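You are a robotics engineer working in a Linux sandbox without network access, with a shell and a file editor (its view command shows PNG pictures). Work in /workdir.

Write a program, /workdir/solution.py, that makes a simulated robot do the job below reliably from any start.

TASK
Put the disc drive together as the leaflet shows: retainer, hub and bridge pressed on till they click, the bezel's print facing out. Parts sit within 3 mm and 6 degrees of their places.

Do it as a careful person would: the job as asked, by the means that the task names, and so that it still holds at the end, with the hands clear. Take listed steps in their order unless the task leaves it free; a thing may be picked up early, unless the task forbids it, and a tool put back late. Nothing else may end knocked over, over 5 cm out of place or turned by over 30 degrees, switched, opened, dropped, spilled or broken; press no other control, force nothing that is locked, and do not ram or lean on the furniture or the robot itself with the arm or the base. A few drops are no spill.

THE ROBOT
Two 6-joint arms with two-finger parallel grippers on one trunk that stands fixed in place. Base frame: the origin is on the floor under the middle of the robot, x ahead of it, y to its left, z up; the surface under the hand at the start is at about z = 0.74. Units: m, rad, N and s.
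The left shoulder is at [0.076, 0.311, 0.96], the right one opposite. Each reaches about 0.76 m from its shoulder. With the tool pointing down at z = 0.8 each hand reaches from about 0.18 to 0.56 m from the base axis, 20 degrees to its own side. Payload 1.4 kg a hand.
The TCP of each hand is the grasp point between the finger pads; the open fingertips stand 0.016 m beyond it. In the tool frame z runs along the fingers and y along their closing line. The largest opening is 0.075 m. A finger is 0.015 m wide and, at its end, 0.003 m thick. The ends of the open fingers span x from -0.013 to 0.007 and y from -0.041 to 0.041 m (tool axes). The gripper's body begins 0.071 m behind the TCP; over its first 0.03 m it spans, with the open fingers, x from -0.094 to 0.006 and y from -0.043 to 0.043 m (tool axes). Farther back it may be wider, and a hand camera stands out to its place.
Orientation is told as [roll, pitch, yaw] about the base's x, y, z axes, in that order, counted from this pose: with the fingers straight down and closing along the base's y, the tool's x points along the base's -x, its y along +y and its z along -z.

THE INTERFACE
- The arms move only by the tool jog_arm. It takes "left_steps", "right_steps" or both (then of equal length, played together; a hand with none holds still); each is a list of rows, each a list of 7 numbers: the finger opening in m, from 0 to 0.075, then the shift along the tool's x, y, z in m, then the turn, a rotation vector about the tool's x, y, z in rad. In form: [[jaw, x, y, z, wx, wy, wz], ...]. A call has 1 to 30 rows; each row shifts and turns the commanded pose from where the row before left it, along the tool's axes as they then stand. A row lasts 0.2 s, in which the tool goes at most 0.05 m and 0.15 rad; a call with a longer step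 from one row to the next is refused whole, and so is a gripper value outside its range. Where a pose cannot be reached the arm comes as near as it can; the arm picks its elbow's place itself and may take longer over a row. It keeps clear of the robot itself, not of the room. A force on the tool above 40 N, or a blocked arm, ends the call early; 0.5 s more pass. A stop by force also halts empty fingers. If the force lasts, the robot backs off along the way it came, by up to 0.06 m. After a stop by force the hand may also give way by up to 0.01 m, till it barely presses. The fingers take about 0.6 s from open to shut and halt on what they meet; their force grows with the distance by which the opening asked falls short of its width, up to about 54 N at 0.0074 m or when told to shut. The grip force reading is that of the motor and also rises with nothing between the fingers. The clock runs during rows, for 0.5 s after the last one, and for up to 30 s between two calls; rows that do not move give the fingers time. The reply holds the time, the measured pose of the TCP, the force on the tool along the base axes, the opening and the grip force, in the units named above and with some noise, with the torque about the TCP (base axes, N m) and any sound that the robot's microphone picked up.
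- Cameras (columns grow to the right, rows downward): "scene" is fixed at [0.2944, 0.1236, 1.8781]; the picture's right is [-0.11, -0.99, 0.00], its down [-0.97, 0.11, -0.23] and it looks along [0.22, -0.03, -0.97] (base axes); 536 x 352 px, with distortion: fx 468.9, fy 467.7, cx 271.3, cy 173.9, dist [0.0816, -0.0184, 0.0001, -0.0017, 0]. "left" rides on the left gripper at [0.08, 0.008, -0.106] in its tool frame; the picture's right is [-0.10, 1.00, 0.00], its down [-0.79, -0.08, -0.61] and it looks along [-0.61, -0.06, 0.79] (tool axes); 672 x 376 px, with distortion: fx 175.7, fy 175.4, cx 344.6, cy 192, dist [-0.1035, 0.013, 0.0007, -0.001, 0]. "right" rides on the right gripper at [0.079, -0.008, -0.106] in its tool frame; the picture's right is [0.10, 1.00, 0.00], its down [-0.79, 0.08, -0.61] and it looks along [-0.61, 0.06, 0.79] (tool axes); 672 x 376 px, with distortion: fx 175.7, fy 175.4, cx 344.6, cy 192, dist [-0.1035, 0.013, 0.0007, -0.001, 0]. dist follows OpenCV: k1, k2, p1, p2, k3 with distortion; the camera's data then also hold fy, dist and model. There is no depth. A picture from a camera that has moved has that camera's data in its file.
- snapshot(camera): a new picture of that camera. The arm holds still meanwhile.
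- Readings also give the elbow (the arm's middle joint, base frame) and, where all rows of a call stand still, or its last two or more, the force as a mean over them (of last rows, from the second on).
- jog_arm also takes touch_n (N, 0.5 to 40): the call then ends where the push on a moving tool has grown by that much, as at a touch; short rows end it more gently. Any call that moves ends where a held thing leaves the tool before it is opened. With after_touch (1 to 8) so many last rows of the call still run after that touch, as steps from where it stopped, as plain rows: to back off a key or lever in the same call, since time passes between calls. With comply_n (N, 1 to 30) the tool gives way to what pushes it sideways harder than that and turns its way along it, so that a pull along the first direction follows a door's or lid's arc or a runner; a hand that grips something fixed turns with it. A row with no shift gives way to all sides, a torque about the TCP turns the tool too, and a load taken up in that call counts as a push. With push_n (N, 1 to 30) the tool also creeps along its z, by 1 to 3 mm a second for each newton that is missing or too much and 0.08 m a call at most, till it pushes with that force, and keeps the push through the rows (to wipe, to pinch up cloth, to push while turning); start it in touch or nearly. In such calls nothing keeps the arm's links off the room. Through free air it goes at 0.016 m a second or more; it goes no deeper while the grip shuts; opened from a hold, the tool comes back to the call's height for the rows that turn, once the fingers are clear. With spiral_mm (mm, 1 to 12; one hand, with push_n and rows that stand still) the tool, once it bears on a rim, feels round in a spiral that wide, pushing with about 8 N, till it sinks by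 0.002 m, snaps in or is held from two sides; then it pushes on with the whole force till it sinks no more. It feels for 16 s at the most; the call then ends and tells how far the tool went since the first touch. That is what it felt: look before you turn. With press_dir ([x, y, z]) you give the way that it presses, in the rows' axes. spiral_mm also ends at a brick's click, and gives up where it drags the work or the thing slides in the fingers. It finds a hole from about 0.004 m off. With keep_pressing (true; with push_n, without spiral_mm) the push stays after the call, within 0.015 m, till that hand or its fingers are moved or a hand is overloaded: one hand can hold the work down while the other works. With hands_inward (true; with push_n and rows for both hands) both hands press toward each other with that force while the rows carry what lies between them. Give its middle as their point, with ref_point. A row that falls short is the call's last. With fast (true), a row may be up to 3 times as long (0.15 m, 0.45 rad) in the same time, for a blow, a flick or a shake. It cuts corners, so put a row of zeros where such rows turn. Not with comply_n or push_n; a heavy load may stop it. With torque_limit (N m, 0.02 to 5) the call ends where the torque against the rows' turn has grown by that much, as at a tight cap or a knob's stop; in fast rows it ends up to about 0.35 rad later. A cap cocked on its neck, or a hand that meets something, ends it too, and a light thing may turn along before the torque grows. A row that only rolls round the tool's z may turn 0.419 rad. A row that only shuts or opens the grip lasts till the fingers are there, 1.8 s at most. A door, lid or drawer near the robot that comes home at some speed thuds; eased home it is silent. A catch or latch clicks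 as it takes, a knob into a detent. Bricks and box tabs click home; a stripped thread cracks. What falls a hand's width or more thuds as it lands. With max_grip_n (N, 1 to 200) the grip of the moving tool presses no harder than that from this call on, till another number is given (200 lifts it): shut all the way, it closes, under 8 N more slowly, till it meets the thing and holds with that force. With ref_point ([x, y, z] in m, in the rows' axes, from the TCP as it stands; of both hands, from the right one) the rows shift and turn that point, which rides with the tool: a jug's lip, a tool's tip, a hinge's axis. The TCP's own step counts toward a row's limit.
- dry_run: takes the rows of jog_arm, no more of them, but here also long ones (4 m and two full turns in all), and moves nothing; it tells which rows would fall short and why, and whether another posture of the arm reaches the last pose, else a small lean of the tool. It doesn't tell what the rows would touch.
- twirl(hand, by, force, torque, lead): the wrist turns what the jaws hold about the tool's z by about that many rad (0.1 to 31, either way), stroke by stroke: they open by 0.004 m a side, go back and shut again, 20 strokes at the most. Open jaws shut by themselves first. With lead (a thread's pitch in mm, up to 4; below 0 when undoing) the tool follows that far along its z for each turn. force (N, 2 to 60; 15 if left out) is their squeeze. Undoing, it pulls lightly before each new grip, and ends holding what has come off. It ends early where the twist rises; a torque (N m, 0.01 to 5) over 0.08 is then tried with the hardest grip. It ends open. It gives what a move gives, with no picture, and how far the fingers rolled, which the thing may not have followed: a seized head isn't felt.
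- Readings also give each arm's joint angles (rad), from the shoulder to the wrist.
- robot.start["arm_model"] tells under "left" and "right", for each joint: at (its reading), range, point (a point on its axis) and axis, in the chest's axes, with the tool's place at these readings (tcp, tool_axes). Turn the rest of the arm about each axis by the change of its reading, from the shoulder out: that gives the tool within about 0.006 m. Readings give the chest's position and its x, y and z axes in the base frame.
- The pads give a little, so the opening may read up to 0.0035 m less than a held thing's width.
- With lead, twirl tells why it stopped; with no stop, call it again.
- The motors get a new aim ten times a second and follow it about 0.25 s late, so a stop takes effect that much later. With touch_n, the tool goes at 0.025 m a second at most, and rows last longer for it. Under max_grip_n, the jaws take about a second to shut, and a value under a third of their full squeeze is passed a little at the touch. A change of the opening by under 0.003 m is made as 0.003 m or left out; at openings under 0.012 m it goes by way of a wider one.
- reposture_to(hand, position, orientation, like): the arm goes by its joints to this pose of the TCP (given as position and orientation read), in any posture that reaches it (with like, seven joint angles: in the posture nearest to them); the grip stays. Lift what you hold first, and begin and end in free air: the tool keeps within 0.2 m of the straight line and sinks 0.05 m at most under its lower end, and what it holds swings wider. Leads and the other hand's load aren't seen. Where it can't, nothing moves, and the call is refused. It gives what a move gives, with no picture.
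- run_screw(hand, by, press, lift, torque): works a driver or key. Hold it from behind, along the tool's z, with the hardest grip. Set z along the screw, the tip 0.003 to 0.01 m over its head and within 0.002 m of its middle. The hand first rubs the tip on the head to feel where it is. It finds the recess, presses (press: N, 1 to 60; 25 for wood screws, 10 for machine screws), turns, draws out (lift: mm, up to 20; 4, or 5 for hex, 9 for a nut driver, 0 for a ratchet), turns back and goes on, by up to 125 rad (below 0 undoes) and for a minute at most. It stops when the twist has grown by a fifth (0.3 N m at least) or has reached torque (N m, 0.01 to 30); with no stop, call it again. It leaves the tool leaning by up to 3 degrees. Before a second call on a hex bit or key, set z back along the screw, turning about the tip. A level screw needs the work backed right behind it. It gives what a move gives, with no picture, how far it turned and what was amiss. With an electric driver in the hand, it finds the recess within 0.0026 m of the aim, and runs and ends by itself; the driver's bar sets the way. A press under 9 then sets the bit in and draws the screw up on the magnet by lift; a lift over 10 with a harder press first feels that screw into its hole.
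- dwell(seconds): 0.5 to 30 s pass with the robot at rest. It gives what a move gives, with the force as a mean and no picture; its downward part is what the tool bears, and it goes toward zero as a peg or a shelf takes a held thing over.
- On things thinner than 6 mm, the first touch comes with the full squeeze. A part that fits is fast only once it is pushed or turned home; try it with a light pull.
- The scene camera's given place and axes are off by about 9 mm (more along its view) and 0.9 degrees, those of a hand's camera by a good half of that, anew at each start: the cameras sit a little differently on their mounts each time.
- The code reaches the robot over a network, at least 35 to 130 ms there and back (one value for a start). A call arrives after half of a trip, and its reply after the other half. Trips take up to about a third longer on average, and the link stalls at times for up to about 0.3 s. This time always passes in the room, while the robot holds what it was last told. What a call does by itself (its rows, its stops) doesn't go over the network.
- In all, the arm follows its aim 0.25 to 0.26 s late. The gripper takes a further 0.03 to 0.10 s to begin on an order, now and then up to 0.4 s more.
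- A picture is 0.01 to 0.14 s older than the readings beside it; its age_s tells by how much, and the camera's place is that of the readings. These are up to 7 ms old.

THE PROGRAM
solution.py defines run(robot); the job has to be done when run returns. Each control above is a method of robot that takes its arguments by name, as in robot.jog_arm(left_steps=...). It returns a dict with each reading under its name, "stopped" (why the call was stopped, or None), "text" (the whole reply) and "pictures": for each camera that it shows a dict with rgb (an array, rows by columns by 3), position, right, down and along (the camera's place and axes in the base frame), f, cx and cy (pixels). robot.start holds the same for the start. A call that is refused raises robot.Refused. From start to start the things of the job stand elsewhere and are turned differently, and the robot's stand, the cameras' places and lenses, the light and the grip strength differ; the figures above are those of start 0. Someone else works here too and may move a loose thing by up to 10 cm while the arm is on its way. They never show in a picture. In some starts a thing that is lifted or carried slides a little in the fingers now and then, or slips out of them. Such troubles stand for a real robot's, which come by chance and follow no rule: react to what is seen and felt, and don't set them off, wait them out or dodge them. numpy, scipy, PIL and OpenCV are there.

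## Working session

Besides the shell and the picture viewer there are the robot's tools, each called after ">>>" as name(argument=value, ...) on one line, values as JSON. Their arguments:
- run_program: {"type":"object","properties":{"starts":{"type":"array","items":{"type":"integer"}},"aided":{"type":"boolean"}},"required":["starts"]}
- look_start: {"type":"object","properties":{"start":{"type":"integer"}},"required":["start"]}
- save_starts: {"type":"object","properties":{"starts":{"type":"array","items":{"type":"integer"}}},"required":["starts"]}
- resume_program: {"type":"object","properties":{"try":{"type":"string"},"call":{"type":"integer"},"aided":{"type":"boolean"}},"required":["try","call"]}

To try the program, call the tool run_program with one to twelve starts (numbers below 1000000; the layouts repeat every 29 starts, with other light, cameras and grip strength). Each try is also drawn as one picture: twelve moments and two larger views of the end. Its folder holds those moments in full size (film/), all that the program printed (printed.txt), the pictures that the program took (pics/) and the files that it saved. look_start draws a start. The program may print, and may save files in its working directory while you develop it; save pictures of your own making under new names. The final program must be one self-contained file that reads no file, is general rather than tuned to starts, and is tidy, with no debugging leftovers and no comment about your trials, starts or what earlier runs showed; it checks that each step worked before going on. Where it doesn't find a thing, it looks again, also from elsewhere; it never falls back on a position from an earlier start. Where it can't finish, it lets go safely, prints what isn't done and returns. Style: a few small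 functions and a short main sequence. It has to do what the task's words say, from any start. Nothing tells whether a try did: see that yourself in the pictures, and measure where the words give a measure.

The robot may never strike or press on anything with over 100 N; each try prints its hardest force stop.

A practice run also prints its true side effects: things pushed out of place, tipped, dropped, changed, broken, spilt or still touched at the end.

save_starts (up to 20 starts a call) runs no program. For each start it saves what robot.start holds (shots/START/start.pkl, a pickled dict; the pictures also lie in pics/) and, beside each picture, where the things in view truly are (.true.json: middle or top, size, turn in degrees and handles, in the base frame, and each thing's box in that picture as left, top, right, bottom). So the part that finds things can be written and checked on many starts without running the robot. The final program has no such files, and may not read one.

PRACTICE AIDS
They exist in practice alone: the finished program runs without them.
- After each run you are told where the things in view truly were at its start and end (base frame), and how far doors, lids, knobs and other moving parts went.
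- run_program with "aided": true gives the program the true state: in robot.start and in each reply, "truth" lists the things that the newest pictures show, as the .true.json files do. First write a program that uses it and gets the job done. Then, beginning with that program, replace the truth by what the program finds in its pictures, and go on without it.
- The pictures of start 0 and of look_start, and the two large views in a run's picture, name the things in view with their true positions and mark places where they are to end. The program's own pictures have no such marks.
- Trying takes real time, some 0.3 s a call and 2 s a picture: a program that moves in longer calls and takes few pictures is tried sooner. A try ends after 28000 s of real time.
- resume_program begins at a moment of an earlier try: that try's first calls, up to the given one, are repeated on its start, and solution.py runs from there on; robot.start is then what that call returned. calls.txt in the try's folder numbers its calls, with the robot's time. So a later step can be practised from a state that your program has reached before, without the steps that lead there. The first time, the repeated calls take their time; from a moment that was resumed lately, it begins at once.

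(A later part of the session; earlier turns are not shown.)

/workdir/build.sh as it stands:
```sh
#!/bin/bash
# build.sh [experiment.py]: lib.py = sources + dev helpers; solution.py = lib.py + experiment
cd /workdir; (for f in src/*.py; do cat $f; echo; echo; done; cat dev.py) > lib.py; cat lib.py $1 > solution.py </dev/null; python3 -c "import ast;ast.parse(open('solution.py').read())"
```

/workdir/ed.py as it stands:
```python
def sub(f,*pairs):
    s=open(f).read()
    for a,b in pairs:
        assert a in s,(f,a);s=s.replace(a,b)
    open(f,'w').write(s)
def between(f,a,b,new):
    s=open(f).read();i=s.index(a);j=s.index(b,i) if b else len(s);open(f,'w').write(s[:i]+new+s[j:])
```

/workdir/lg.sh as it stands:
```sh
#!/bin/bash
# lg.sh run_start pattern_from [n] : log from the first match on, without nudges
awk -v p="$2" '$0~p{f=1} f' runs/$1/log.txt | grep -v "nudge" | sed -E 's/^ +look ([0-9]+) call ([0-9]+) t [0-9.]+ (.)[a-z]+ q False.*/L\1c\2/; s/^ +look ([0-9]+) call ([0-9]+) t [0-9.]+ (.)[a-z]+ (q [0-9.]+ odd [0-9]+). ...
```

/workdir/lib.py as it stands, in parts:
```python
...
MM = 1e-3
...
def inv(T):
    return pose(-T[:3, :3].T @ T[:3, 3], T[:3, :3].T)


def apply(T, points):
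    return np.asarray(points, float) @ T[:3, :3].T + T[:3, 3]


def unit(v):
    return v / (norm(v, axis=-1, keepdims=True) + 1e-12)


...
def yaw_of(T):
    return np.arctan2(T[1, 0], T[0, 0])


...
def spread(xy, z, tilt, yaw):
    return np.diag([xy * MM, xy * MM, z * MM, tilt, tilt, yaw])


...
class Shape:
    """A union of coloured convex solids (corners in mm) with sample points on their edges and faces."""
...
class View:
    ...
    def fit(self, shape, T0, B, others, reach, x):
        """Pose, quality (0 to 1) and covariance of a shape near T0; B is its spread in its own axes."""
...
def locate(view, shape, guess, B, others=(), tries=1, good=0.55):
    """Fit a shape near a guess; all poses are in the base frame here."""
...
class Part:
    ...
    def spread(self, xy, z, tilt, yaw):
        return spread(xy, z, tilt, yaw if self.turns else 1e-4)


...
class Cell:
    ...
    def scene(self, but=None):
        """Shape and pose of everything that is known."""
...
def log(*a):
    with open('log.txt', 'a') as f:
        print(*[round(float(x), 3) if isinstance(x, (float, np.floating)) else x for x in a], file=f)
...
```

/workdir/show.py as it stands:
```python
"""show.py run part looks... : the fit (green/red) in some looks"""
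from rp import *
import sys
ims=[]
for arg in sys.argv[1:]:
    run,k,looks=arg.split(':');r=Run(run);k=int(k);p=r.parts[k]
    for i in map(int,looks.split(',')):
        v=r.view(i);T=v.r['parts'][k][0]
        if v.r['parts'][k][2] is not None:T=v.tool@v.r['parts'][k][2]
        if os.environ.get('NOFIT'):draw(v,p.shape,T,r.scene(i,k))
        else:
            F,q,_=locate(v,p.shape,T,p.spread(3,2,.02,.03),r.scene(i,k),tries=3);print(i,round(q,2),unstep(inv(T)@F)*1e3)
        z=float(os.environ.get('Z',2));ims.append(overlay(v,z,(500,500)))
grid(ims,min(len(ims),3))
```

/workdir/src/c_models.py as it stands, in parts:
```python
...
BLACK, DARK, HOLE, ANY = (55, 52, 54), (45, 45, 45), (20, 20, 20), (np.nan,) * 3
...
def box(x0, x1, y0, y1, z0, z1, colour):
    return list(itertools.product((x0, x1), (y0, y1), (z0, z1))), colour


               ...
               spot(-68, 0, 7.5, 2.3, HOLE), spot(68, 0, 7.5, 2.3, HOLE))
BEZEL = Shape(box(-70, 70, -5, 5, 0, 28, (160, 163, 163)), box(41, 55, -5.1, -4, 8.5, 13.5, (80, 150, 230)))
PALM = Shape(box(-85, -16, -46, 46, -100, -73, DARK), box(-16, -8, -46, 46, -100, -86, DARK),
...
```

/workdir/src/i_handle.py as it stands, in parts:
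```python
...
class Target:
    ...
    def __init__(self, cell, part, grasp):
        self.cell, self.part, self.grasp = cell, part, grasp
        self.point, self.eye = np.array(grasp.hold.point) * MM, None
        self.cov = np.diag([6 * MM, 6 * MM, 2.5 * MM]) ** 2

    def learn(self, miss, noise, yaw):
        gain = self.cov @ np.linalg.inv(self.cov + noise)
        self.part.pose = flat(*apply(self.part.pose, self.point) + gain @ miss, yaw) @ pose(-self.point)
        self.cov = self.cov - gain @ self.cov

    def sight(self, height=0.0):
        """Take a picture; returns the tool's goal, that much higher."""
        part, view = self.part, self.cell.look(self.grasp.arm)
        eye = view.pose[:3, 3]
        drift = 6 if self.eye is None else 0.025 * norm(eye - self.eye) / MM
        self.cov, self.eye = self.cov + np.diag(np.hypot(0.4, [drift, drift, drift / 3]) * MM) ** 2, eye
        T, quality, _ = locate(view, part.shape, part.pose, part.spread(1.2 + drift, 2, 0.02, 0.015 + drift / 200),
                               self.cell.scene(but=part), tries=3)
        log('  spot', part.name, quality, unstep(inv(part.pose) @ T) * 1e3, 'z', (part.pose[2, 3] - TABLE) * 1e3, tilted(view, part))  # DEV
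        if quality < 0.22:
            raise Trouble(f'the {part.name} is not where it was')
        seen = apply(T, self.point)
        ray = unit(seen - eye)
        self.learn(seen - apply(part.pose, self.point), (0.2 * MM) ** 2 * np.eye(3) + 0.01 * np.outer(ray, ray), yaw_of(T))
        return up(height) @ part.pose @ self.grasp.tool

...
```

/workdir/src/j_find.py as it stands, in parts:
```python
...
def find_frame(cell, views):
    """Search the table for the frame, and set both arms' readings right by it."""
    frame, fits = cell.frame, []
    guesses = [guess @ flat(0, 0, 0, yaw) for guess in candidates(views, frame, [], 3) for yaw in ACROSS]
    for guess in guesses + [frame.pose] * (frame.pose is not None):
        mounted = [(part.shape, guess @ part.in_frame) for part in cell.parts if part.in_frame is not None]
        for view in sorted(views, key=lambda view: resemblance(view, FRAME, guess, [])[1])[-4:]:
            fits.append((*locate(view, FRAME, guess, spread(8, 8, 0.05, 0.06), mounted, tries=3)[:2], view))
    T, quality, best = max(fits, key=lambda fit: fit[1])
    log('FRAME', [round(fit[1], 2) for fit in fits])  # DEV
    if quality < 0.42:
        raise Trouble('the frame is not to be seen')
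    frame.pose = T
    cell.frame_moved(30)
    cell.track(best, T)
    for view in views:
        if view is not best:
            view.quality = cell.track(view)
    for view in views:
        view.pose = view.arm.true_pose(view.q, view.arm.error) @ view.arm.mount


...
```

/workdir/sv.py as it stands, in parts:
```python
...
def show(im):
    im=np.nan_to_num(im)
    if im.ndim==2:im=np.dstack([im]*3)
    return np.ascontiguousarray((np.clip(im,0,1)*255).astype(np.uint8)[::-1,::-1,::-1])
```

```bash
cd /workdir && python3 - <<'EOF'
from ed import *
sub('src/c_models.py',("BEZEL = Shape(box(-70, 70, -5, 5, 0, 28, (160, 163, 163)), box(41, 55, -5.1, -4, 8.5, 13.5, (80, 150, 230)))",
"""BEZEL = Shape((box(-70, 70, -5, 5, 1.5, 26.5, ANY)[0] + box(-70, 70, -4.2, 4.2, 0, 28, ANY)[0], (160, 163, 163)),
              box(41, 55, -5.1, -4, 8.5, 13.5, (80, 150, 230)))"""))
between('src/i_handle.py',"        T, quality, _ = locate(view, part.shape, part.pose, part.spread(1.2","        log('  spot'","""        middle = np.r_[self.point[:2], part.shape.hulls[0][:, 2].max()]
        ray = unit(middle - apply(inv(part.pose), eye))
        B = part.spread(1.2 + drift, 1.2 + drift, 0.008, 0.015 + drift / 200)
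        B[:3, :3] -= drift * MM * np.outer(ray, ray)
        T, quality, _ = locate(view, part.shape, part.pose, B, self.cell.scene(but=part), tries=3)
""")
sub('src/i_handle.py',("""        seen = apply(T, self.point)
        ray = unit(seen - eye)
        self.learn(seen - apply(part.pose, self.point), (0.2 * MM) ** 2 * np.eye(3) + 0.01 * np.outer(ray, ray), yaw_of(T))
""","""        ray = unit(apply(T, middle) - eye)
        self.learn(apply(T - part.pose, middle), (0.4 * MM) ** 2 * np.eye(3) + 0.01 * np.outer(ray, ray), yaw_of(T))
"""))
sub('src/j_find.py',("[round(fit[1], 2) for fit in fits]","[round(fit[1] * 100) for fit in fits]"))
EOF
./lg.sh 016_start87 "SHIFT grey" 8; for s in 87 88 91; do ./lg.sh 016_start$s "PART bezel" 200 | grep -E "SUNK|HOME|DONE|gripped|touched| q "|cut -c1-150; echo; done; grep -h touched runs/016_*/log.txt | awk '{printf "%.2f:%.1f ",$6,$4}'
```

```text
SHIFT grey gear right (0, 0, 4) tilt 0.0 lean 0.0 cost 0.168 0.232 elbow 1.205 [ 0.4 -0.1]
L19c76 spot grey gear 0.779 [-1.7 0.7 -2.4 7.8 1.0 0. ] z 0.0 tilt 0
L20c79 spot grey gear 0.107 [-3.4 3.5 0.8 -2.9 -2.5 -0. ] z -0.0 tilt 0
TROUBLE the grey gear is not where it was ['persist', 'mount', 'shift', 'take', 'reach_for', 'line_up', '<lambda>', 'sight']
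STEP bezel 1
L21c90L22c93L23c96L24c99L25c102L26c107L27c110L28c113L29c116L30c119FRAME [np.float64(0.48), np.float64(0.42), np.float64(0.44), np.float64(0.41), np.float64(0.64), np.floa
SURVEY [0.6, 0.63, 0.62, 0.64, 0.55, 0.62, 0.63, 0.63, 0.0, 0.6] fra 0.0 0.637,-0.019,-89; blu 0.3 0.503,0.200,0; blu 0.3 0.556,0.111,-0; ora 0.3 0.398,-0.268,0; ora 0.3 
SHIFT grey gear right (0, 0, 4) tilt 0.3 lean 0.0 cost 0.808 0.142 elbow 1.267 [ 0.4 -0.0]
 touched -2.233 z -1.764 r 0.486 [0.3 1.9 2.6]
 gripped 9.1 10 at [-1.7 -0. 16.1]
L79c310 q 0.614 odd 4 hold 0.565 [ -1.2 -0.0 -0.2 -9.9 -18.3 -4.6] hole [0. 0.] err [ 0.2 -0.2 -0. ] true-seat [ 3. -1. 75.] tilt 0
L80c313 q 0.487 odd 3 hold 0.586 [ -1.3 0.1 -0.3 -2.0 -15.9 -8.1] hole [0. 0.] err [ 0.4 0.9 -0.6] true-seat [ 2. -2. 19.] tilt 0
L81c316 q 0.538 odd 4 hold 0.624 [ -1.1 0.0 -0.1 -6.8 -18.6 -5.6] hole [0. 0.] err [0.5 0.2 0.4] true-seat [-4. 2. 24.] tilt 2
L82c319 q 0.497 odd 12 hold 0.473 [ -3.4 0.0 -0.4 -9.2 65.3 -11.4] hole [0. 0.] err [-0.7 0.5 1.3] true-seat [ 1. -1. 8.] tilt 0
 SUNK 0 7.983 [ -0.5 -0.6 9.3 -13.1 54.9 -17.5]
L83c320 q 0.492 odd 5 hold 0.487 [ -2.8 0. -0.4 -10.5 49.4 -8.7] hole [0. 0.] err [-0.4 0.4 1.2] true-seat [ 1. -1. 8.] tilt 0
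L84c323 q 0.537 odd 16 hold 0.4 [ -1.7 -0.1 -0.4 -12.6 26.7 -2.7] hole [0. 0.] err [ 0.6 -0.2 -0.2] true-seat [-1.7 1. 2. ] tilt 2
L85c328 q 0.539 odd 7 hold 0.487 [ -1.8 -0.2 -0.5 -14.6 30.7 -2.3] hole [0. 0.] err [ 0.6 -0.3 -0.6] true-seat [-1.7 1. 2. ] tilt 2
 HOME 0 1.604
L86c329 q 0.536 odd 4 hold 0.512 [ -1.6 -0.2 -0.7 -14.4 23.2 -0.8] hole [0. 0.] err [ 0.7 -0.3 -0.8] true-seat [-1.7 1. 2. ] tilt 2
L87c334 q 0.685 odd 2DONE bezel 0.685 0.647 0.926 [ 2.3 0.6 -0.4 1.4 38.1 -6.0] err [ 1.7 -1. 0. ] true-seat [-1.7 1. -0. ] tilt 0

 touched 0.156 z -0.267 r 0.307 [0.3 1.7 2.8]
 gripped 9.2 10 at [-1.2 0. 15.5]
L62c255 q 0.566 odd 8 hold 0.607 [ -0.8 -0.0 0. -21.1 -13.4 -11.9] hole [0. 0.] err [-0.4 0.4 -0.8] true-seat [ 2. 5. 76.] tilt 1
L63c258 q 0.515 odd 1 hold 0.527 [ -1.1 0.3 -0.4 -10.5 -0.5 -4.5] hole [0. 0.] err [-0.4 0.2 -1. ] true-seat [ 1. -0. 23.] tilt 1
L64c261 q 0.508 odd 0 hold 0.542 [ -1.1 0.3 -0.4 -10.9 0.6 -4.2] hole [0. 0.] err [-0.2 -0. -1.2] true-seat [-1. 1. 23.] tilt 2
L65c264 q 0.522 odd 1 hold 0.5 [-1.1 0.4 -0.3 -5.9 -0.5 -4.5] hole [0. 0.] err [-0.4 0.7 -1.3] true-seat [-2. 1. 23.] tilt 2
L66c267 q 0.503 odd 4 hold 0.565 [-2. 0.7 -0.4 5.2 23.0 -4.9] hole [0. 0.] err [-0.9 0.2 -0.9] true-seat [ 1.3 -0. 12. ] tilt 1
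 SUNK 0 5.937 [ 0.1 0.2 11.1 9.8 18.9 -9.1]
L67c268 q 0.506 odd 2 hold 0.573 [-1.8 0.6 -0.4 4.1 19.6 -4.8] hole [0. 0.] err [-0.8 0.2 -0. ] true-seat [ 1.3 -0. 11. ] tilt 1
L68c271 q 0.506 odd 2 hold 0.565 [-2.9 0.3 -0.2 -1.3 59.6 -6.2] hole [0. 0.] err [-1.3 0.8 -0.8] true-seat [-0.7 -0. 1. ] tilt 1
L69c276 q 0.5 odd 1 hold 0.553 [-3.1 0.6 -0.2 11.9 62.7 -7.0] hole [0. 0.] err [-1.7 -0.1 -0.1] true-seat [-0.7 1. -0. ] tilt 0
 HOME 0 -0.224
L70c277 q 0.509 odd 0 hold 0.5 [-3.2 0.7 -0.2 12.7 63.0 -7.2] hole [0. 0.] err [-1.6 -0.1 -1.1] true-seat [-0.7 1. 1. ] tilt 0
L71c282 q 0.602 odd 2DONE bezel 0.602 0.6 0.934 [ -2.1 -0.0 -0.4 -20.0 10.1 -4.7] err [ 0.7 0. -0. ] true-seat [-0.7 -0. -0. ] tilt 1

 touched -1.376 z -0.608 r 0.417 [1.0 1.5 2.9 ]
 gripped 9.2 10 at [-2.1 0. 15.8]
L70c297 q 0.546 odd 5 hold 0.456 [ 0.5 -0.1 0.2 -33.6 -5.7 3.0] hole [0. 0.] err [ 0.2 0.4 -1.1] true-seat [-0.3 -1. 73. ] tilt 1
L71c300 q 0.517 odd 5 hold 0.446 [ 0.8 -0.1 -0.1 -17.7 -12.8 10.1] hole [0. 0.] err [ 1. 0.2 -1.8] true-seat [-4.3 -0.1 23. ] tilt 3
L72c303 q 0.5 odd 4 hold 0.434 [ 0.7 -0.1 -0.2 -18.2 -13.9 9.9] hole [0. 0.] err [ 0.7 -0. -1.9] true-seat [ 1.7 2. 22. ] tilt 3
L73c306 q 0.522 odd 1 hold 0.4 [ 0.5 0.0 -0.2 -10.9 -13.0 10.0] hole [0. 0.] err [ 0.8 0.3 -1.5] true-seat [ 0.7 1. 22. ] tilt 3
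L74c309 q 0.511 odd 7 hold 0.5 [ 1.7 -1.3 -0.3 -61.6 -40.7 12.7] hole [0. 0.] err [ 0.3 0.8 -1.4] true-seat [ 0.4 -1. 10. ] tilt 2
 SUNK 0 8.471 [ 1.0 -0.9 8.6 -47.6 -24.5 18.0]
L75c310 q 0.508 odd 2 hold 0.559 [ 1.5 0.2 -0.2 2.3 -32.7 8.5] hole [0. 0.] err [ 0.3 1.6 -1.3] true-seat [ 0.4 -1. 10. ] tilt 2
L76c313 q 0.477 odd 7 hold 0.529 [ 2.1 -1.3 -0.2 -54.7 -54.1 9.1] hole [0. 0.] err [ 2.9 -0.5 -1. ] true-seat [-1.6 -0.1 2. ] tilt 2
L77c318 q 0.474 odd 3 hold 0.514 [ 2.2 -1.2 -0.2 -51.2 -55.3 10.2 ] hole [0. 0.] err [ 2.1 -0.4 -1.1] true-seat [-0.6 -0.1 2. ] tilt 2
 HOME 0 0.722
L78c319 q 0.481 odd 2 hold 0.566 [ 2.3 -1.2 -0.2 -52.3 -56.4 10.1] hole [0. 0.] err [ 2.2 -0.4 -1.1] true-seat [-0.6 -0.1 2. ] tilt 2
L79c324 q 0.526 odd 2DONE bezel 0.526 0.662 0.849 [ -0.0 -0.5 -0.3 -35.2 3.0 3.3] err [ 0.6 0.1 -0. ] true-seat [-0.6 -0.1 0. ] tilt 1

0.47:-0.6 0.68:0.1 0.68:-0.3 0.24:-0.8 0.48:-1.6 0.50:-1.0 0.64:1.1 0.49:-1.8 0.41:0.2 0.60:1.7 0.31:-0.3 0.38:-1.5 0.39:-1.5 0.46:-1.4 0.52:1.0 0.57:0.2 0.57:0.7 0.42:-0.6 0.45:-2.7 0.50:-2.0 0.39:-1.2 0.69:0.3 
```

```bash
cd /workdir && sed -i 's/np.diag(\[6 \* MM, 6 \* MM, 2.5 \* MM\]) \*\* 2/np.zeros((3, 3))/' src/i_handle.py && ./build.sh
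```

```text
(no output)
```

>>> run_program(starts=[116,117,118,119,120,121,122,124,125,126], aided=true)

```text
start 116: the program ran to its end; ended at 1259 s after 1454 calls; force stops 0; side effects: none; picture: runs/017_start116/film.png
truly, at the start (base frame, m): drive frame middle [0.634, -0.019, 0.768], turned -89.0 degrees; orange damper middle [0.448, -0.024, 0.747], turned -49.0 degrees; orange damper middle [0.47, 0.12, 0.747], turned 56.0 degrees; blue damper middle [0.501, 0.201, 0.747], turned -97.0 degrees; blue damper middle [0.553, 0.112, 0.747], turned -164.0 degrees; white gear middle [0.628, -0.211, 0.748], turned 176.0 degrees; yellow gear middle [0.493, -0.214, 0.748], turned -45.0 degrees; grey gear middle [0.476, -0.113, 0.748], turned 113.0 degrees; laser deck middle [0.681, 0.14, 0.752], turned -8.0 degrees; white disc clamp middle [0.616, -0.147, 0.75], turned -52.0 degrees; front bezel middle [0.702, -0.255, 0.755], turned 64.0 degrees; red gear retainer middle [0.417, -0.157, 0.745], turned -68.0 degrees; black spindle hub middle [0.379, 0.16, 0.746], turned -156.0 degrees; clamp bridge middle [0.323, -0.228, 0.744], turned 52.0 degrees; small red valve middle [0.504, -0.431, 0.784], turned -82.0 degrees; white caddy middle [0.41, 0.395, 0.756], turned -90.0 degrees
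truly, at the end (base frame, m): drive frame middle [0.337, 0.007, 0.767], turned -89.0 degrees; orange damper middle [0.328, -0.034, 0.749], turned 65.0 degrees; white gear middle [0.281, 0.042, 0.752], turned -118.0 degrees; yellow gear middle [0.281, 0.016, 0.757], turned -14.0 degrees; grey gear middle [0.282, -0.013, 0.762], turned 100.0 degrees; laser deck middle [0.372, 0.008, 0.766], turned -89.0 degrees; white disc clamp middle [0.343, 0.006, 0.796], turned -20.0 degrees; front bezel middle [0.24, 0.004, 0.758], turned -89.0 degrees; red gear retainer middle [0.282, -0.013, 0.775], turned -84.0 degrees; black spindle hub middle [0.343, 0.008, 0.777], turned -170.0 degrees; clamp bridge middle [0.343, 0.007, 0.791], turned 91.0 degrees; white caddy middle [0.41, 0.395, 0.756], turned -90.0 degrees; small red valve middle [0.568, -0.431, 0.784], turned -102.0 degrees; blue can capacitor middle [0.568, -0.495, 0.79], turned -72.0 degrees; red lens brush middle [0.565, 0.555, 0.79], turned 90.0 degrees; blue can capacitor middle [0.632, -0.431, 0.79], turned -84.0 degrees
retainer: the retainer is not where it was
deck: the fingers do not get around the deck

start 117: the program ran to its end; ended at 1892 s after 1727 calls; force stops 1, the hardest at 40 N; side effects: none; picture: runs/017_start117/film.png
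truly, at the start (base frame, m): drive frame middle [0.563, 0.026, 0.768], turned -97.0 degrees; orange damper middle [0.392, 0.06, 0.745], turned 9.0 degrees; orange damper middle [0.442, 0.19, 0.747], turned -86.0 degrees; blue damper middle [0.352, 0.179, 0.745], turned 125.0 degrees; blue damper middle [0.421, 0.289, 0.747], turned -28.0 degrees; white gear middle [0.512, -0.114, 0.748], turned 126.0 degrees; yellow gear middle [0.477, -0.248, 0.748], turned -24.0 degrees; grey gear middle [0.723, -0.251, 0.748], turned 99.0 degrees; laser deck middle [0.574, 0.269, 0.752], turned -174.0 degrees; white disc clamp middle [0.41, -0.059, 0.75], turned -67.0 degrees; front bezel middle [0.659, -0.196, 0.755], turned -95.0 degrees; black spindle hub middle [0.384, 0.226, 0.746], turned 126.0 degrees; clamp bridge middle [0.601, -0.161, 0.745], turned -90.0 degrees; small red valve middle [0.454, -0.331, 0.784], turned -82.0 degrees; blue can capacitor middle [0.518, -0.395, 0.79], turned -72.0 degrees; small red valve middle [0.518, -0.331, 0.784], turned -102.0 degrees
truly, at the end (base frame, m): drive frame middle [0.332, -0.009, 0.768], turned -81.0 degrees; orange damper middle [0.315, 0.029, 0.75], turned 58.0 degrees; orange damper middle [0.328, -0.05, 0.75], turned -46.0 degrees; blue damper middle [0.417, -0.035, 0.751], turned 118.0 degrees; blue damper middle [0.404, 0.044, 0.751], turned -21.0 degrees; white gear middle [0.271, 0.017, 0.752], turned 61.0 degrees; yellow gear middle [0.275, -0.009, 0.757], turned 42.0 degrees; grey gear middle [0.723, -0.251, 0.748], turned 99.0 degrees; laser deck middle [0.574, 0.269, 0.752], turned -174.0 degrees; white disc clamp middle [0.286, -0.16, 0.748], turned -73.0 degrees; front bezel middle [0.659, -0.196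, 0.755], turned -95.0 degrees; red gear retainer middle [0.449, -0.15, 0.747], turned 38.0 degrees; black spindle hub middle [0.384, 0.226, 0.746], turned 126.0 degrees; clamp bridge middle [0.284, 0.177, 0.744], turned -30.0 degrees; white caddy middle [0.36, 0.495, 0.756], turned -90.0 degrees; small red valve middle [0.454, -0.331, 0.784], turned -82.0 degrees
blue damper: the fingers do not get around the frame
orange damper: the orange damper does not go home
orange damper: stopped in row 3 (left hand): the force on the tool passed its limit at 40 N (the readings are from after the stop); the commanded pose is now the measured one
orange damper: the hand does not settle
orange damper: the fingers do not get around the orange damper
orange damper: the fingers do not get around the orange damper
grey gear: out of reach
grey gear: out of reach
grey gear: the grey gear is not where it was
grey gear: the grey gear is not where it was
grey gear: the grey gear is not where it was
grey gear: the grey gear is not where it was
grey gear: the grey gear is not where it was
grey gear: the grey gear is not where it was
Not done: grey gear, retainer, deck, hub, bridge, clamp, bezel

start 118: the program ran to its end; ended at 900 s after 1069 calls; force stops 0; side effects: none; picture: runs/017_start118/film.png
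truly, at the start (base frame, m): drive frame middle [0.562, -0.084, 0.768], turned -100.0 degrees; orange damper middle [0.442, 0.207, 0.747], turned -128.0 degrees; orange damper middle [0.527, 0.109, 0.747], turned 110.0 degrees; blue damper middle [0.385, 0.147, 0.745], turned 126.0 degrees; blue damper middle [0.265, 0.116, 0.745], turned 84.0 degrees; white gear middle [0.271, -0.347, 0.747], turned -174.0 degrees; yellow gear middle [0.479, -0.234, 0.748], turned -83.0 degrees; grey gear middle [0.663, -0.334, 0.748], turned 121.0 degrees; laser deck middle [0.633, 0.173, 0.752], turned 95.0 degrees; white disc clamp middle [0.637, -0.227, 0.75], turned 11.0 degrees; front bezel middle [0.572, -0.281, 0.755], turned -89.0 degrees; red gear retainer middle [0.543, 0.069, 0.747], turned -49.0 degrees; black spindle hub middle [0.385, -0.031, 0.746], turned -111.0 degrees; clamp bridge middle [0.345, -0.274, 0.744], turned -94.0 degrees; white caddy middle [0.36, 0.395, 0.756], turned -90.0 degrees; small red valve middle [0.454, -0.431, 0.784], turned -82.0 degrees
truly, at the end (base frame, m): drive frame middle [0.332, -0.001, 0.768], turned -85.0 degrees; white gear middle [0.273, 0.03, 0.752], turned -68.0 degrees; yellow gear middle [0.276, 0.004, 0.757], turned -14.0 degrees; grey gear middle [0.278, -0.025, 0.762], turned 173.0 degrees; laser deck middle [0.366, 0.001, 0.767], turned -85.0 degrees; white disc clamp middle [0.338, -0.001, 0.797], turned 61.0 degrees; front bezel middle [0.235, -0.011, 0.758], turned -85.0 degrees; red gear retainer middle [0.278, -0.025, 0.775], turned 31.0 degrees; black spindle hub middle [0.337, -0.001, 0.778], turned -57.0 degrees; clamp bridge middle [0.338, -0.001, 0.792], turned -85.0 degrees; small red valve middle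 [0.454, -0.431, 0.784], turned -82.0 degrees; white caddy middle [0.36, 0.395, 0.756], turned -90.0 degrees; small red valve middle [0.518, -0.431, 0.784], turned -102.0 degrees; blue can capacitor middle [0.518, -0.495, 0.79], turned -72.0 degrees; red lens brush middle [0.515, 0.555, 0.79], turned 90.0 degrees; blue can capacitor middle [0.582, -0.431, 0.79], turned -84.0 degrees

start 119: the program ran to its end; ended at 1771 s after 1660 calls; force stops 1, the hardest at 40 N; side effects: none; picture: runs/017_start119/film.png
truly, at the start (base frame, m): drive frame middle [0.659, -0.004, 0.768], turned -179.0 degrees; orange damper middle [0.405, 0.145, 0.745], turned -143.0 degrees; orange damper middle [0.469, 0.174, 0.747], turned -36.0 degrees; blue damper middle [0.48, -0.032, 0.747], turned -56.0 degrees; blue damper middle [0.512, 0.211, 0.747], turned 39.0 degrees; white gear middle [0.402, 0.049, 0.747], turned -47.0 degrees; yellow gear middle [0.685, -0.309, 0.748], turned -55.0 degrees; grey gear middle [0.546, -0.212, 0.748], turned -17.0 degrees; laser deck middle [0.509, 0.07, 0.752], turned -89.0 degrees; white disc clamp middle [0.368, -0.231, 0.748], turned -96.0 degrees; front bezel middle [0.658, -0.183, 0.755], turned 39.0 degrees; red gear retainer middle [0.515, -0.036, 0.747], turned -167.0 degrees; black spindle hub middle [0.361, 0.249, 0.746], turned -13.0 degrees; clamp bridge middle [0.386, -0.153, 0.745], turned -1.0 degrees; small red valve middle [0.504, -0.381, 0.784], turned -82.0 degrees; small red valve middle [0.568, -0.381, 0.784], turned -102.0 degrees
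truly, at the end (base frame, m): drive frame middle [0.294, -0.175, 0.777], turned -168.0 degrees; orange damper middle [0.333, -0.156, 0.765], turned 80.0 degrees; white gear middle [0.319, -0.112, 0.767], turned -148.0 degrees; yellow gear middle [0.293, -0.118, 0.769], turned -88.0 degrees; grey gear middle [0.264, -0.124, 0.77], turned -153.0 degrees; laser deck middle [0.301, -0.209, 0.776], turned -168.0 degrees; front bezel middle [0.658, -0.183, 0.755], turned 39.0 degrees; red gear retainer middle [0.263, -0.124, 0.782], turned -110.0 degrees; black spindle hub middle [0.293, -0.181, 0.787], turned -122.0 degrees; clamp bridge middle [0.292, -0.181, 0.801], turned 12.0 degrees; small red valve middle [0.504, -0.381, 0.784], turned -82.0 degrees; white caddy middle [0.41, 0.445, 0.756], turned -90.0 degrees; blue can capacitor middle [0.568, -0.445, 0.79], turned -72.0 degrees; red lens brush middle [0.565, 0.605, 0.79], turned 90.0 degrees; big brown valve middle [0.632, -0.445, 0.803], turned -99.0 degrees; blue can capacitor middle [0.632, -0.381, 0.79], turned -84.0 degrees
blue damper: the hand does not settle
bridge: the bridge does not go home
bridge: the hand does not settle
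bridge: the hand does not settle
bridge: the hand does not settle
bridge: the hand does not settle
bridge: the bridge is not where it was
bridge: the clamp is not where it was
bridge: the bridge is not where it was
Not done: bridge, clamp, bezel

start 120: the program ran to its end; ended at 2353 s after 2377 calls; force stops 1, the hardest at 40 N; side effects: none; picture: runs/017_start120/film.png
truly, at the start (base frame, m): drive frame middle [0.549, 0.13, 0.768], turned -90.0 degrees; orange damper middle [0.62, 0.417, 0.747], turned 39.0 degrees; orange damper middle [0.379, 0.077, 0.745], turned -31.0 degrees; blue damper middle [0.394, 0.402, 0.746], turned 1.0 degrees; blue damper middle [0.687, 0.242, 0.747], turned 154.0 degrees; white gear middle [0.478, -0.11, 0.748], turned -178.0 degrees; yellow gear middle [0.452, -0.043, 0.748], turned 67.0 degrees; grey gear middle [0.362, 0.25, 0.747], turned 7.0 degrees; laser deck middle [0.589, 0.294, 0.752], turned -69.0 degrees; white disc clamp middle [0.343, 0.134, 0.748], turned 167.0 degrees; front bezel middle [0.656, -0.167, 0.755], turned 171.0 degrees; red gear retainer middle [0.433, 0.282, 0.747], turned 138.0 degrees; black spindle hub middle [0.559, 0.402, 0.748], turned 171.0 degrees; clamp bridge middle [0.634, -0.052, 0.745], turned -111.0 degrees; small red valve middle [0.454, -0.231, 0.784], turned -82.0 degrees; blue can capacitor middle [0.518, -0.295, 0.79], turned -72.0 degrees
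truly, at the end (base frame, m): drive frame middle [0.338, -0.008, 0.768], turned -86.0 degrees; orange damper middle [0.331, -0.048, 0.75], turned -147.0 degrees; orange damper middle [0.326, 0.032, 0.75], turned -40.0 degrees; white gear middle [0.28, 0.024, 0.752], turned -68.0 degrees; yellow gear middle [0.282, -0.002, 0.757], turned 31.0 degrees; grey gear middle [0.284, -0.031, 0.762], turned -83.0 degrees; laser deck middle [0.373, -0.005, 0.767], turned -86.0 degrees; white disc clamp middle [0.343, 0.134, 0.748], turned 167.0 degrees; front bezel middle [0.656, -0.167, 0.755], turned 171.0 degrees; red gear retainer middle [0.284, -0.031, 0.775], turned 82.0 degrees; black spindle hub middle [0.344, -0.007, 0.778], turned 133.0 degrees; clamp bridge middle [0.344, -0.007, 0.792], turned -86.0 degrees; white cartridge fuse middle [0.454, -0.295, 0.757], turned 90.0 degrees; white caddy middle [0.36, 0.595, 0.756], turned -90.0 degrees; small red valve middle [0.454, -0.231, 0.784], turned -82.0 degrees; blue can capacitor middle [0.518, -0.295, 0.79], turned -72.0 degrees
orange damper: the orange damper does not go home
orange damper: the hand does not settle
orange damper: stopped in row 3 (left hand): the force on the tool passed its limit at 40 N (the readings are from after the stop); the commanded pose is now the measured one
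bridge: the fingers do not get around the bridge
clamp: the fingers do not get around the clamp
clamp: the fingers do not get around the clamp
clamp: the fingers do not get around the clamp
clamp: the fingers do not get around the clamp
clamp: the fingers do not get around the clamp
clamp: the fingers do not get around the clamp
clamp: the fingers do not get around the clamp
clamp: the fingers do not get around the clamp
Not done: clamp, bezel

start 121: the program ran to its end; ended at 2473 s after 2738 calls; force stops 0; side effects: none; picture: runs/017_start121/film.png
truly, at the start (base frame, m): drive frame middle [0.553, 0.147, 0.768], turned -93.0 degrees; orange damper middle [0.463, 0.334, 0.747], turned -170.0 degrees; orange damper middle [0.42, 0.033, 0.747], turned 4.0 degrees; blue damper middle [0.496, 0.018, 0.747], turned -105.0 degrees; blue damper middle [0.417, 0.435, 0.747], turned -149.0 degrees; white gear middle [0.619, -0.124, 0.748], turned -97.0 degrees; yellow gear middle [0.388, -0.127, 0.748], turned 108.0 degrees; grey gear middle [0.31, 0.013, 0.747], turned -18.0 degrees; laser deck middle [0.598, 0.371, 0.752], turned 86.0 degrees; white disc clamp middle [0.291, -0.103, 0.748], turned -14.0 degrees; front bezel middle [0.459, -0.069, 0.755], turned 88.0 degrees; red gear retainer middle [0.397, 0.207, 0.747], turned -86.0 degrees; black spindle hub middle [0.468, 0.409, 0.748], turned 132.0 degrees; clamp bridge middle [0.612, -0.032, 0.745], turned -173.0 degrees; small red valve middle [0.454, -0.231, 0.784], turned -82.0 degrees; blue can capacitor middle [0.518, -0.295, 0.79], turned -72.0 degrees
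truly, at the end (base frame, m): drive frame middle [0.33, -0.008, 0.768], turned -88.0 degrees; orange damper middle [0.319, 0.032, 0.75], turned 119.0 degrees; orange damper middle [0.322, -0.048, 0.75], turned -84.0 degrees; blue damper middle [0.41, 0.034, 0.751], turned -118.0 degrees; blue damper middle [0.411, -0.046, 0.751], turned -12.0 degrees; white gear middle [0.274, 0.026, 0.752], turned -93.0 degrees; yellow gear middle [0.274, 0.0, 0.757], turned 180.0 degrees; grey gear middle [0.275, -0.029, 0.762], turned -9.0 degrees; laser deck middle [0.598, 0.371, 0.752], turned 86.0 degrees; white disc clamp middle [0.34, 0.253, 0.748], turned 35.0 degrees; front bezel middle [0.293, 0.103, 0.754], turned 1.0 degrees; red gear retainer middle [0.454, 0.286, 0.748], turned 79.0 degrees; black spindle hub middle [0.468, 0.409, 0.748], turned 132.0 degrees; clamp bridge middle [0.612, -0.032, 0.745], turned -173.0 degrees; white caddy middle [0.36, 0.595, 0.756], turned -90.0 degrees; small red valve middle [0.454, -0.231, 0.784], turned -82.0 degrees
blue damper: the fingers do not get around the clamp
blue damper: the bezel is not where it was
orange damper: the hand does not settle
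retainer: the retainer does not go home
retainer: the retainer does not go on
retainer: the retainer does not go home
retainer: the retainer does not go on
retainer: the retainer does not go on
retainer: the hand does not settle
retainer: the retainer does not go on
retainer: the retainer does not go on
Not done: retainer, deck, hub, bridge, clamp, bezel

start 122: the program ran to its end; ended at 2540 s after 2344 calls; force stops 1, the hardest at 40 N; side effects: none; picture: runs/017_start122/film.png
truly, at the start (base frame, m): drive frame middle [0.553, 0.097, 0.768], turned -90.0 degrees; orange damper middle [0.592, 0.206, 0.747], turned -148.0 degrees; orange damper middle [0.376, 0.129, 0.745], turned 127.0 degrees; blue damper middle [0.381, 0.231, 0.745], turned -175.0 degrees; blue damper middle [0.465, 0.302, 0.747], turned 80.0 degrees; white gear middle [0.41, 0.006, 0.747], turned -96.0 degrees; yellow gear middle [0.389, -0.195, 0.747], turned 5.0 degrees; grey gear middle [0.525, 0.228, 0.748], turned -90.0 degrees; laser deck middle [0.681, 0.307, 0.752], turned 26.0 degrees; white disc clamp middle [0.341, -0.128, 0.748], turned 174.0 degrees; front bezel middle [0.719, -0.089, 0.755], turned -79.0 degrees; red gear retainer middle [0.586, -0.206, 0.747], turned -112.0 degrees; black spindle hub middle [0.486, -0.039, 0.748], turned 28.0 degrees; clamp bridge middle [0.6, -0.109, 0.745], turned -25.0 degrees; small red valve middle [0.504, -0.281, 0.784], turned -82.0 degrees; white caddy middle [0.41, 0.545, 0.756], turned -90.0 degrees
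truly, at the end (base frame, m): drive frame middle [0.336, 0.015, 0.767], turned -90.0 degrees; orange damper middle [0.316, -0.011, 0.751], turned 120.0 degrees; white gear middle [0.28, 0.051, 0.752], turned -56.0 degrees; yellow gear middle [0.28, 0.025, 0.757], turned 69.0 degrees; grey gear middle [0.28, -0.003, 0.762], turned -44.0 degrees; laser deck middle [0.371, 0.015, 0.768], turned -90.0 degrees; white disc clamp middle [0.341, 0.014, 0.796], turned -156.0 degrees; front bezel middle [0.745, -0.081, 0.746], turned -80.0 degrees; red gear retainer middle [0.28, -0.004, 0.775], turned -39.0 degrees; black spindle hub middle [0.342, 0.015, 0.779], turned -65.0 degrees; clamp bridge middle [0.342, 0.015, 0.791], turned -90.0 degrees; white caddy middle [0.415, 0.55, 0.756], turned -91.0 degrees; small red valve middle [0.504, -0.281, 0.784], turned -82.0 degrees; blue can capacitor middle [0.568, -0.345, 0.79], turned -72.0 degrees; small red valve middle [0.568, -0.281, 0.784], turned -102.0 degrees; big brown valve middle [0.632, -0.345, 0.803], turned -99.0 degrees
blue damper: the fingers do not get around the frame
blue damper: the fingers do not get around the frame
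blue damper: the fingers do not get around the frame
blue damper: the fingers do not get around the frame
blue damper: the fingers do not get around the frame
blue damper: the fingers do not get around the frame
orange damper: the hand does not settle
orange damper: the orange damper is not where it was
bezel: the bezel is not where it was
bezel: the bezel is not where it was
bezel: the bezel is not where it was
bezel: the bezel is not where it was
bezel: stopped in row 4 (right hand): the force on the tool passed its limit at 40 N (the readings are from after the stop); the commanded pose is now the measured one
bezel: the bezel is not where it was
bezel: the bezel is not where it was
bezel: the bezel is not where it was
Not done: bezel

start 124: the program ran to its end; ended at 2850 s after 2586 calls; force stops 1, the hardest at 40 N; side effects: none; picture: runs/017_start124/film.png
truly, at the start (base frame, m): drive frame middle [0.57, 0.031, 0.768], turned -101.0 degrees; orange damper middle [0.576, 0.2, 0.747], turned 158.0 degrees; orange damper middle [0.388, 0.108, 0.745], turned 19.0 degrees; blue damper middle [0.491, 0.209, 0.747], turned 45.0 degrees; white gear middle [0.549, -0.218, 0.748], turned -11.0 degrees; yellow gear middle [0.325, 0.072, 0.747], turned 55.0 degrees; grey gear middle [0.401, 0.208, 0.748], turned 17.0 degrees; laser deck middle [0.268, 0.236, 0.751], turned -39.0 degrees; white disc clamp middle [0.488, -0.171, 0.75], turned 101.0 degrees; front bezel middle [0.662, -0.188, 0.755], turned -93.0 degrees; red gear retainer middle [0.739, -0.235, 0.745], turned 77.0 degrees; black spindle hub middle [0.378, -0.032, 0.746], turned -61.0 degrees; clamp bridge middle [0.374, -0.13, 0.745], turned 15.0 degrees; small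 red valve middle [0.454, -0.331, 0.784], turned -82.0 degrees; blue can capacitor middle [0.518, -0.395, 0.79], turned -72.0 degrees; small red valve middle [0.518, -0.331, 0.784], turned -102.0 degrees
truly, at the end (base frame, m): drive frame middle [0.342, 0.001, 0.768], turned -85.0 degrees; white gear middle [0.283, 0.032, 0.752], turned 39.0 degrees; yellow gear middle [0.286, 0.007, 0.757], turned -5.0 degrees; grey gear middle [0.288, -0.023, 0.763], turned -49.0 degrees; laser deck middle [0.376, 0.004, 0.767], turned -85.0 degrees; white disc clamp middle [0.347, 0.001, 0.797], turned 136.0 degrees; front bezel middle [0.342, -0.137, 0.745], turned 134.0 degrees; red gear retainer middle [0.288, -0.023, 0.776], turned -19.0 degrees; black spindle hub middle [0.347, 0.001, 0.778], turned -80.0 degrees; clamp bridge middle [0.348, 0.001, 0.792], turned 95.0 degrees; white caddy middle [0.36, 0.495, 0.756], turned -90.0 degrees; small red valve middle [0.454, -0.331, 0.784], turned -82.0 degrees; blue can capacitor middle [0.518, -0.395, 0.79], turned -72.0 degrees; small red valve middle [0.518, -0.331, 0.784], turned -102.0 degrees; big brown valve middle [0.582, -0.395, 0.803], turned -99.0 degrees; blue can capacitor middle [0.582, -0.331, 0.79], turned -84.0 degrees
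orange damper: the hand does not settle
orange damper: stopped in row 4 (left hand): the force on the tool passed its limit at 40 N (the readings are from after the stop); the commanded pose is now the measured one
orange damper: the fingers do not get around the orange damper
orange damper: the fingers do not get around the orange damper
orange damper: the orange damper does not go home
retainer: the retainer is not where it was
retainer: the retainer is not where it was
retainer: the retainer is not where it was
retainer: the retainer is not where it was
retainer: the retainer is not where it was
retainer: the retainer is not where it was
retainer: the retainer is not where it was
bezel: the bezel is not where it was
bezel: the bezel is not where it was
bezel: the bezel is not where it was
bezel: the bezel is not where it was
bezel: the fingers land on the bezel
bezel: the bezel is not where it was
bezel: the bezel is not where it was
bezel: the bezel is not where it was
Not done: bezel

start 125: the program ran to its end; ended at 1231 s after 1138 calls; force stops 0; side effects: none; picture: runs/017_start125/film.png
truly, at the start (base frame, m): drive frame middle [0.567, 0.033, 0.768], turned -81.0 degrees; orange damper middle [0.509, 0.188, 0.747], turned 51.0 degrees; orange damper middle [0.338, 0.111, 0.745], turned 167.0 degrees; blue damper middle [0.436, 0.257, 0.747], turned 25.0 degrees; blue damper middle [0.384, 0.128, 0.745], turned -162.0 degrees; white gear middle [0.343, 0.041, 0.747], turned 147.0 degrees; yellow gear middle [0.485, -0.225, 0.748], turned -175.0 degrees; grey gear middle [0.505, -0.139, 0.748], turned -80.0 degrees; laser deck middle [0.629, 0.356, 0.752], turned 18.0 degrees; white disc clamp middle [0.367, -0.221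, 0.748], turned 110.0 degrees; front bezel middle [0.338, -0.09, 0.754], turned 120.0 degrees; red gear retainer middle [0.417, 0.123, 0.747], turned -136.0 degrees; black spindle hub middle [0.491, 0.277, 0.748], turned 69.0 degrees; clamp bridge middle [0.616, -0.159, 0.745], turned -122.0 degrees; small red valve middle [0.454, -0.331, 0.784], turned -82.0 degrees; white caddy middle [0.36, 0.495, 0.756], turned -90.0 degrees
truly, at the end (base frame, m): drive frame middle [0.351, 0.003, 0.768], turned -85.0 degrees; orange damper middle [0.337, 0.042, 0.75], turned -54.0 degrees; orange damper middle [0.476, 0.18, 0.747], turned 112.0 degrees; blue damper middle [0.427, 0.05, 0.751], turned 7.0 degrees; blue damper middle [0.434, -0.03, 0.751], turned -172.0 degrees; white gear middle [0.311, 0.245, 0.747], turned -179.0 degrees; yellow gear middle [0.485, -0.225, 0.748], turned -175.0 degrees; grey gear middle [0.505, -0.139, 0.748], turned -80.0 degrees; laser deck middle [0.629, 0.356, 0.752], turned 18.0 degrees; white disc clamp middle [0.367, -0.221, 0.748], turned 110.0 degrees; front bezel middle [0.259, -0.17, 0.754], turned -53.0 degrees; red gear retainer middle [0.417, 0.123, 0.747], turned -136.0 degrees; black spindle hub middle [0.491, 0.277, 0.748], turned 69.0 degrees; clamp bridge middle [0.616, -0.159, 0.745], turned -122.0 degrees; white caddy middle [0.36, 0.495, 0.756], turned -90.0 degrees; small red valve middle [0.454, -0.331, 0.784], turned -82.0 degrees
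orange damper: the hand does not settle
orange damper: the fingers do not get around the orange damper
orange damper: the fingers do not get around the orange damper
orange damper: the fingers do not get around the orange damper
orange damper: the fingers do not get around the orange damper
orange damper: the hand does not settle
orange damper: the fingers do not get around the orange damper
orange damper: the fingers do not get around the orange damper
Not done: orange damper, white gear, yellow gear, grey gear, retainer, deck, hub, bridge, clamp, bezel

start 126: the program ran to its end; ended at 2136 s after 2217 calls; force stops 4, the hardest at 40 N; side effects: none; picture: runs/017_start126/film.png
truly, at the start (base frame, m): drive frame middle [0.547, 0.053, 0.768], turned -96.0 degrees; orange damper middle [0.428, 0.324, 0.747], turned -64.0 degrees; orange damper middle [0.643, 0.194, 0.747], turned -61.0 degrees; blue damper middle [0.357, 0.157, 0.745], turned -160.0 degrees; blue damper middle [0.681, 0.176, 0.747], turned 122.0 degrees; white gear middle [0.425, -0.071, 0.748], turned -168.0 degrees; yellow gear middle [0.392, -0.268, 0.748], turned 84.0 degrees; grey gear middle [0.361, -0.069, 0.747], turned -150.0 degrees; laser deck middle [0.293, 0.066, 0.751], turned -179.0 degrees; white disc clamp middle [0.495, -0.111, 0.75], turned 115.0 degrees; front bezel middle [0.667, -0.123, 0.755], turned -98.0 degrees; red gear retainer middle [0.317, -0.138, 0.745], turned -118.0 degrees; black spindle hub middle [0.531, 0.219, 0.748], turned -137.0 degrees; clamp bridge middle [0.594, -0.2, 0.745], turned -85.0 degrees; small red valve middle [0.454, -0.331, 0.784], turned -82.0 degrees; blue can capacitor middle [0.518, -0.395, 0.79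], turned -72.0 degrees
truly, at the end (base frame, m): drive frame middle [0.344, -0.017, 0.768], turned -85.0 degrees; orange damper middle [0.338, -0.058, 0.75], turned -72.0 degrees; white gear middle [0.285, 0.014, 0.752], turned -104.0 degrees; yellow gear middle [0.287, -0.012, 0.757], turned 81.0 degrees; grey gear middle [0.29, -0.041, 0.763], turned -132.0 degrees; laser deck middle [0.378, -0.014, 0.767], turned -85.0 degrees; white disc clamp middle [0.349, -0.017, 0.797], turned -136.0 degrees; front bezel middle [0.247, -0.025, 0.758], turned -85.0 degrees; red gear retainer middle [0.289, -0.041, 0.776], turned -53.0 degrees; black spindle hub middle [0.349, -0.016, 0.778], turned -176.0 degrees; clamp bridge middle [0.349, -0.016, 0.792], turned -85.0 degrees; white caddy middle [0.36, 0.495, 0.756], turned -90.0 degrees; small red valve middle [0.454, -0.331, 0.784], turned -82.0 degrees; blue can capacitor middle [0.518, -0.395, 0.79], turned -72.0 degrees; small red valve middle [0.518, -0.331, 0.784], turned -102.0 degrees; big brown valve middle [0.582, -0.395, 0.803], turned -99.0 degrees
blue damper: the blue damper is not where it was
orange damper: the orange damper does not go home
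orange damper: the hand does not settle
orange damper: stopped in row 4 (left hand): the force on the tool passed its limit at 40 N (the readings are from after the stop); the commanded pose is now the measured one
orange damper: stopped in row 3 (left hand): the force on the tool passed its limit at 40 N (the readings are from after the stop); the commanded pose is now the measured one
white gear: the white gear is not where it was
deck: stopped in row 3 (left hand): the force on the tool passed its limit at 40 N (the readings are from after the stop); the commanded pose is now the measured one
bezel: stopped in row 3 (left hand): the force on the tool passed its limit at 40 N (the readings are from after the stop); the commanded pose is now the measured one
```

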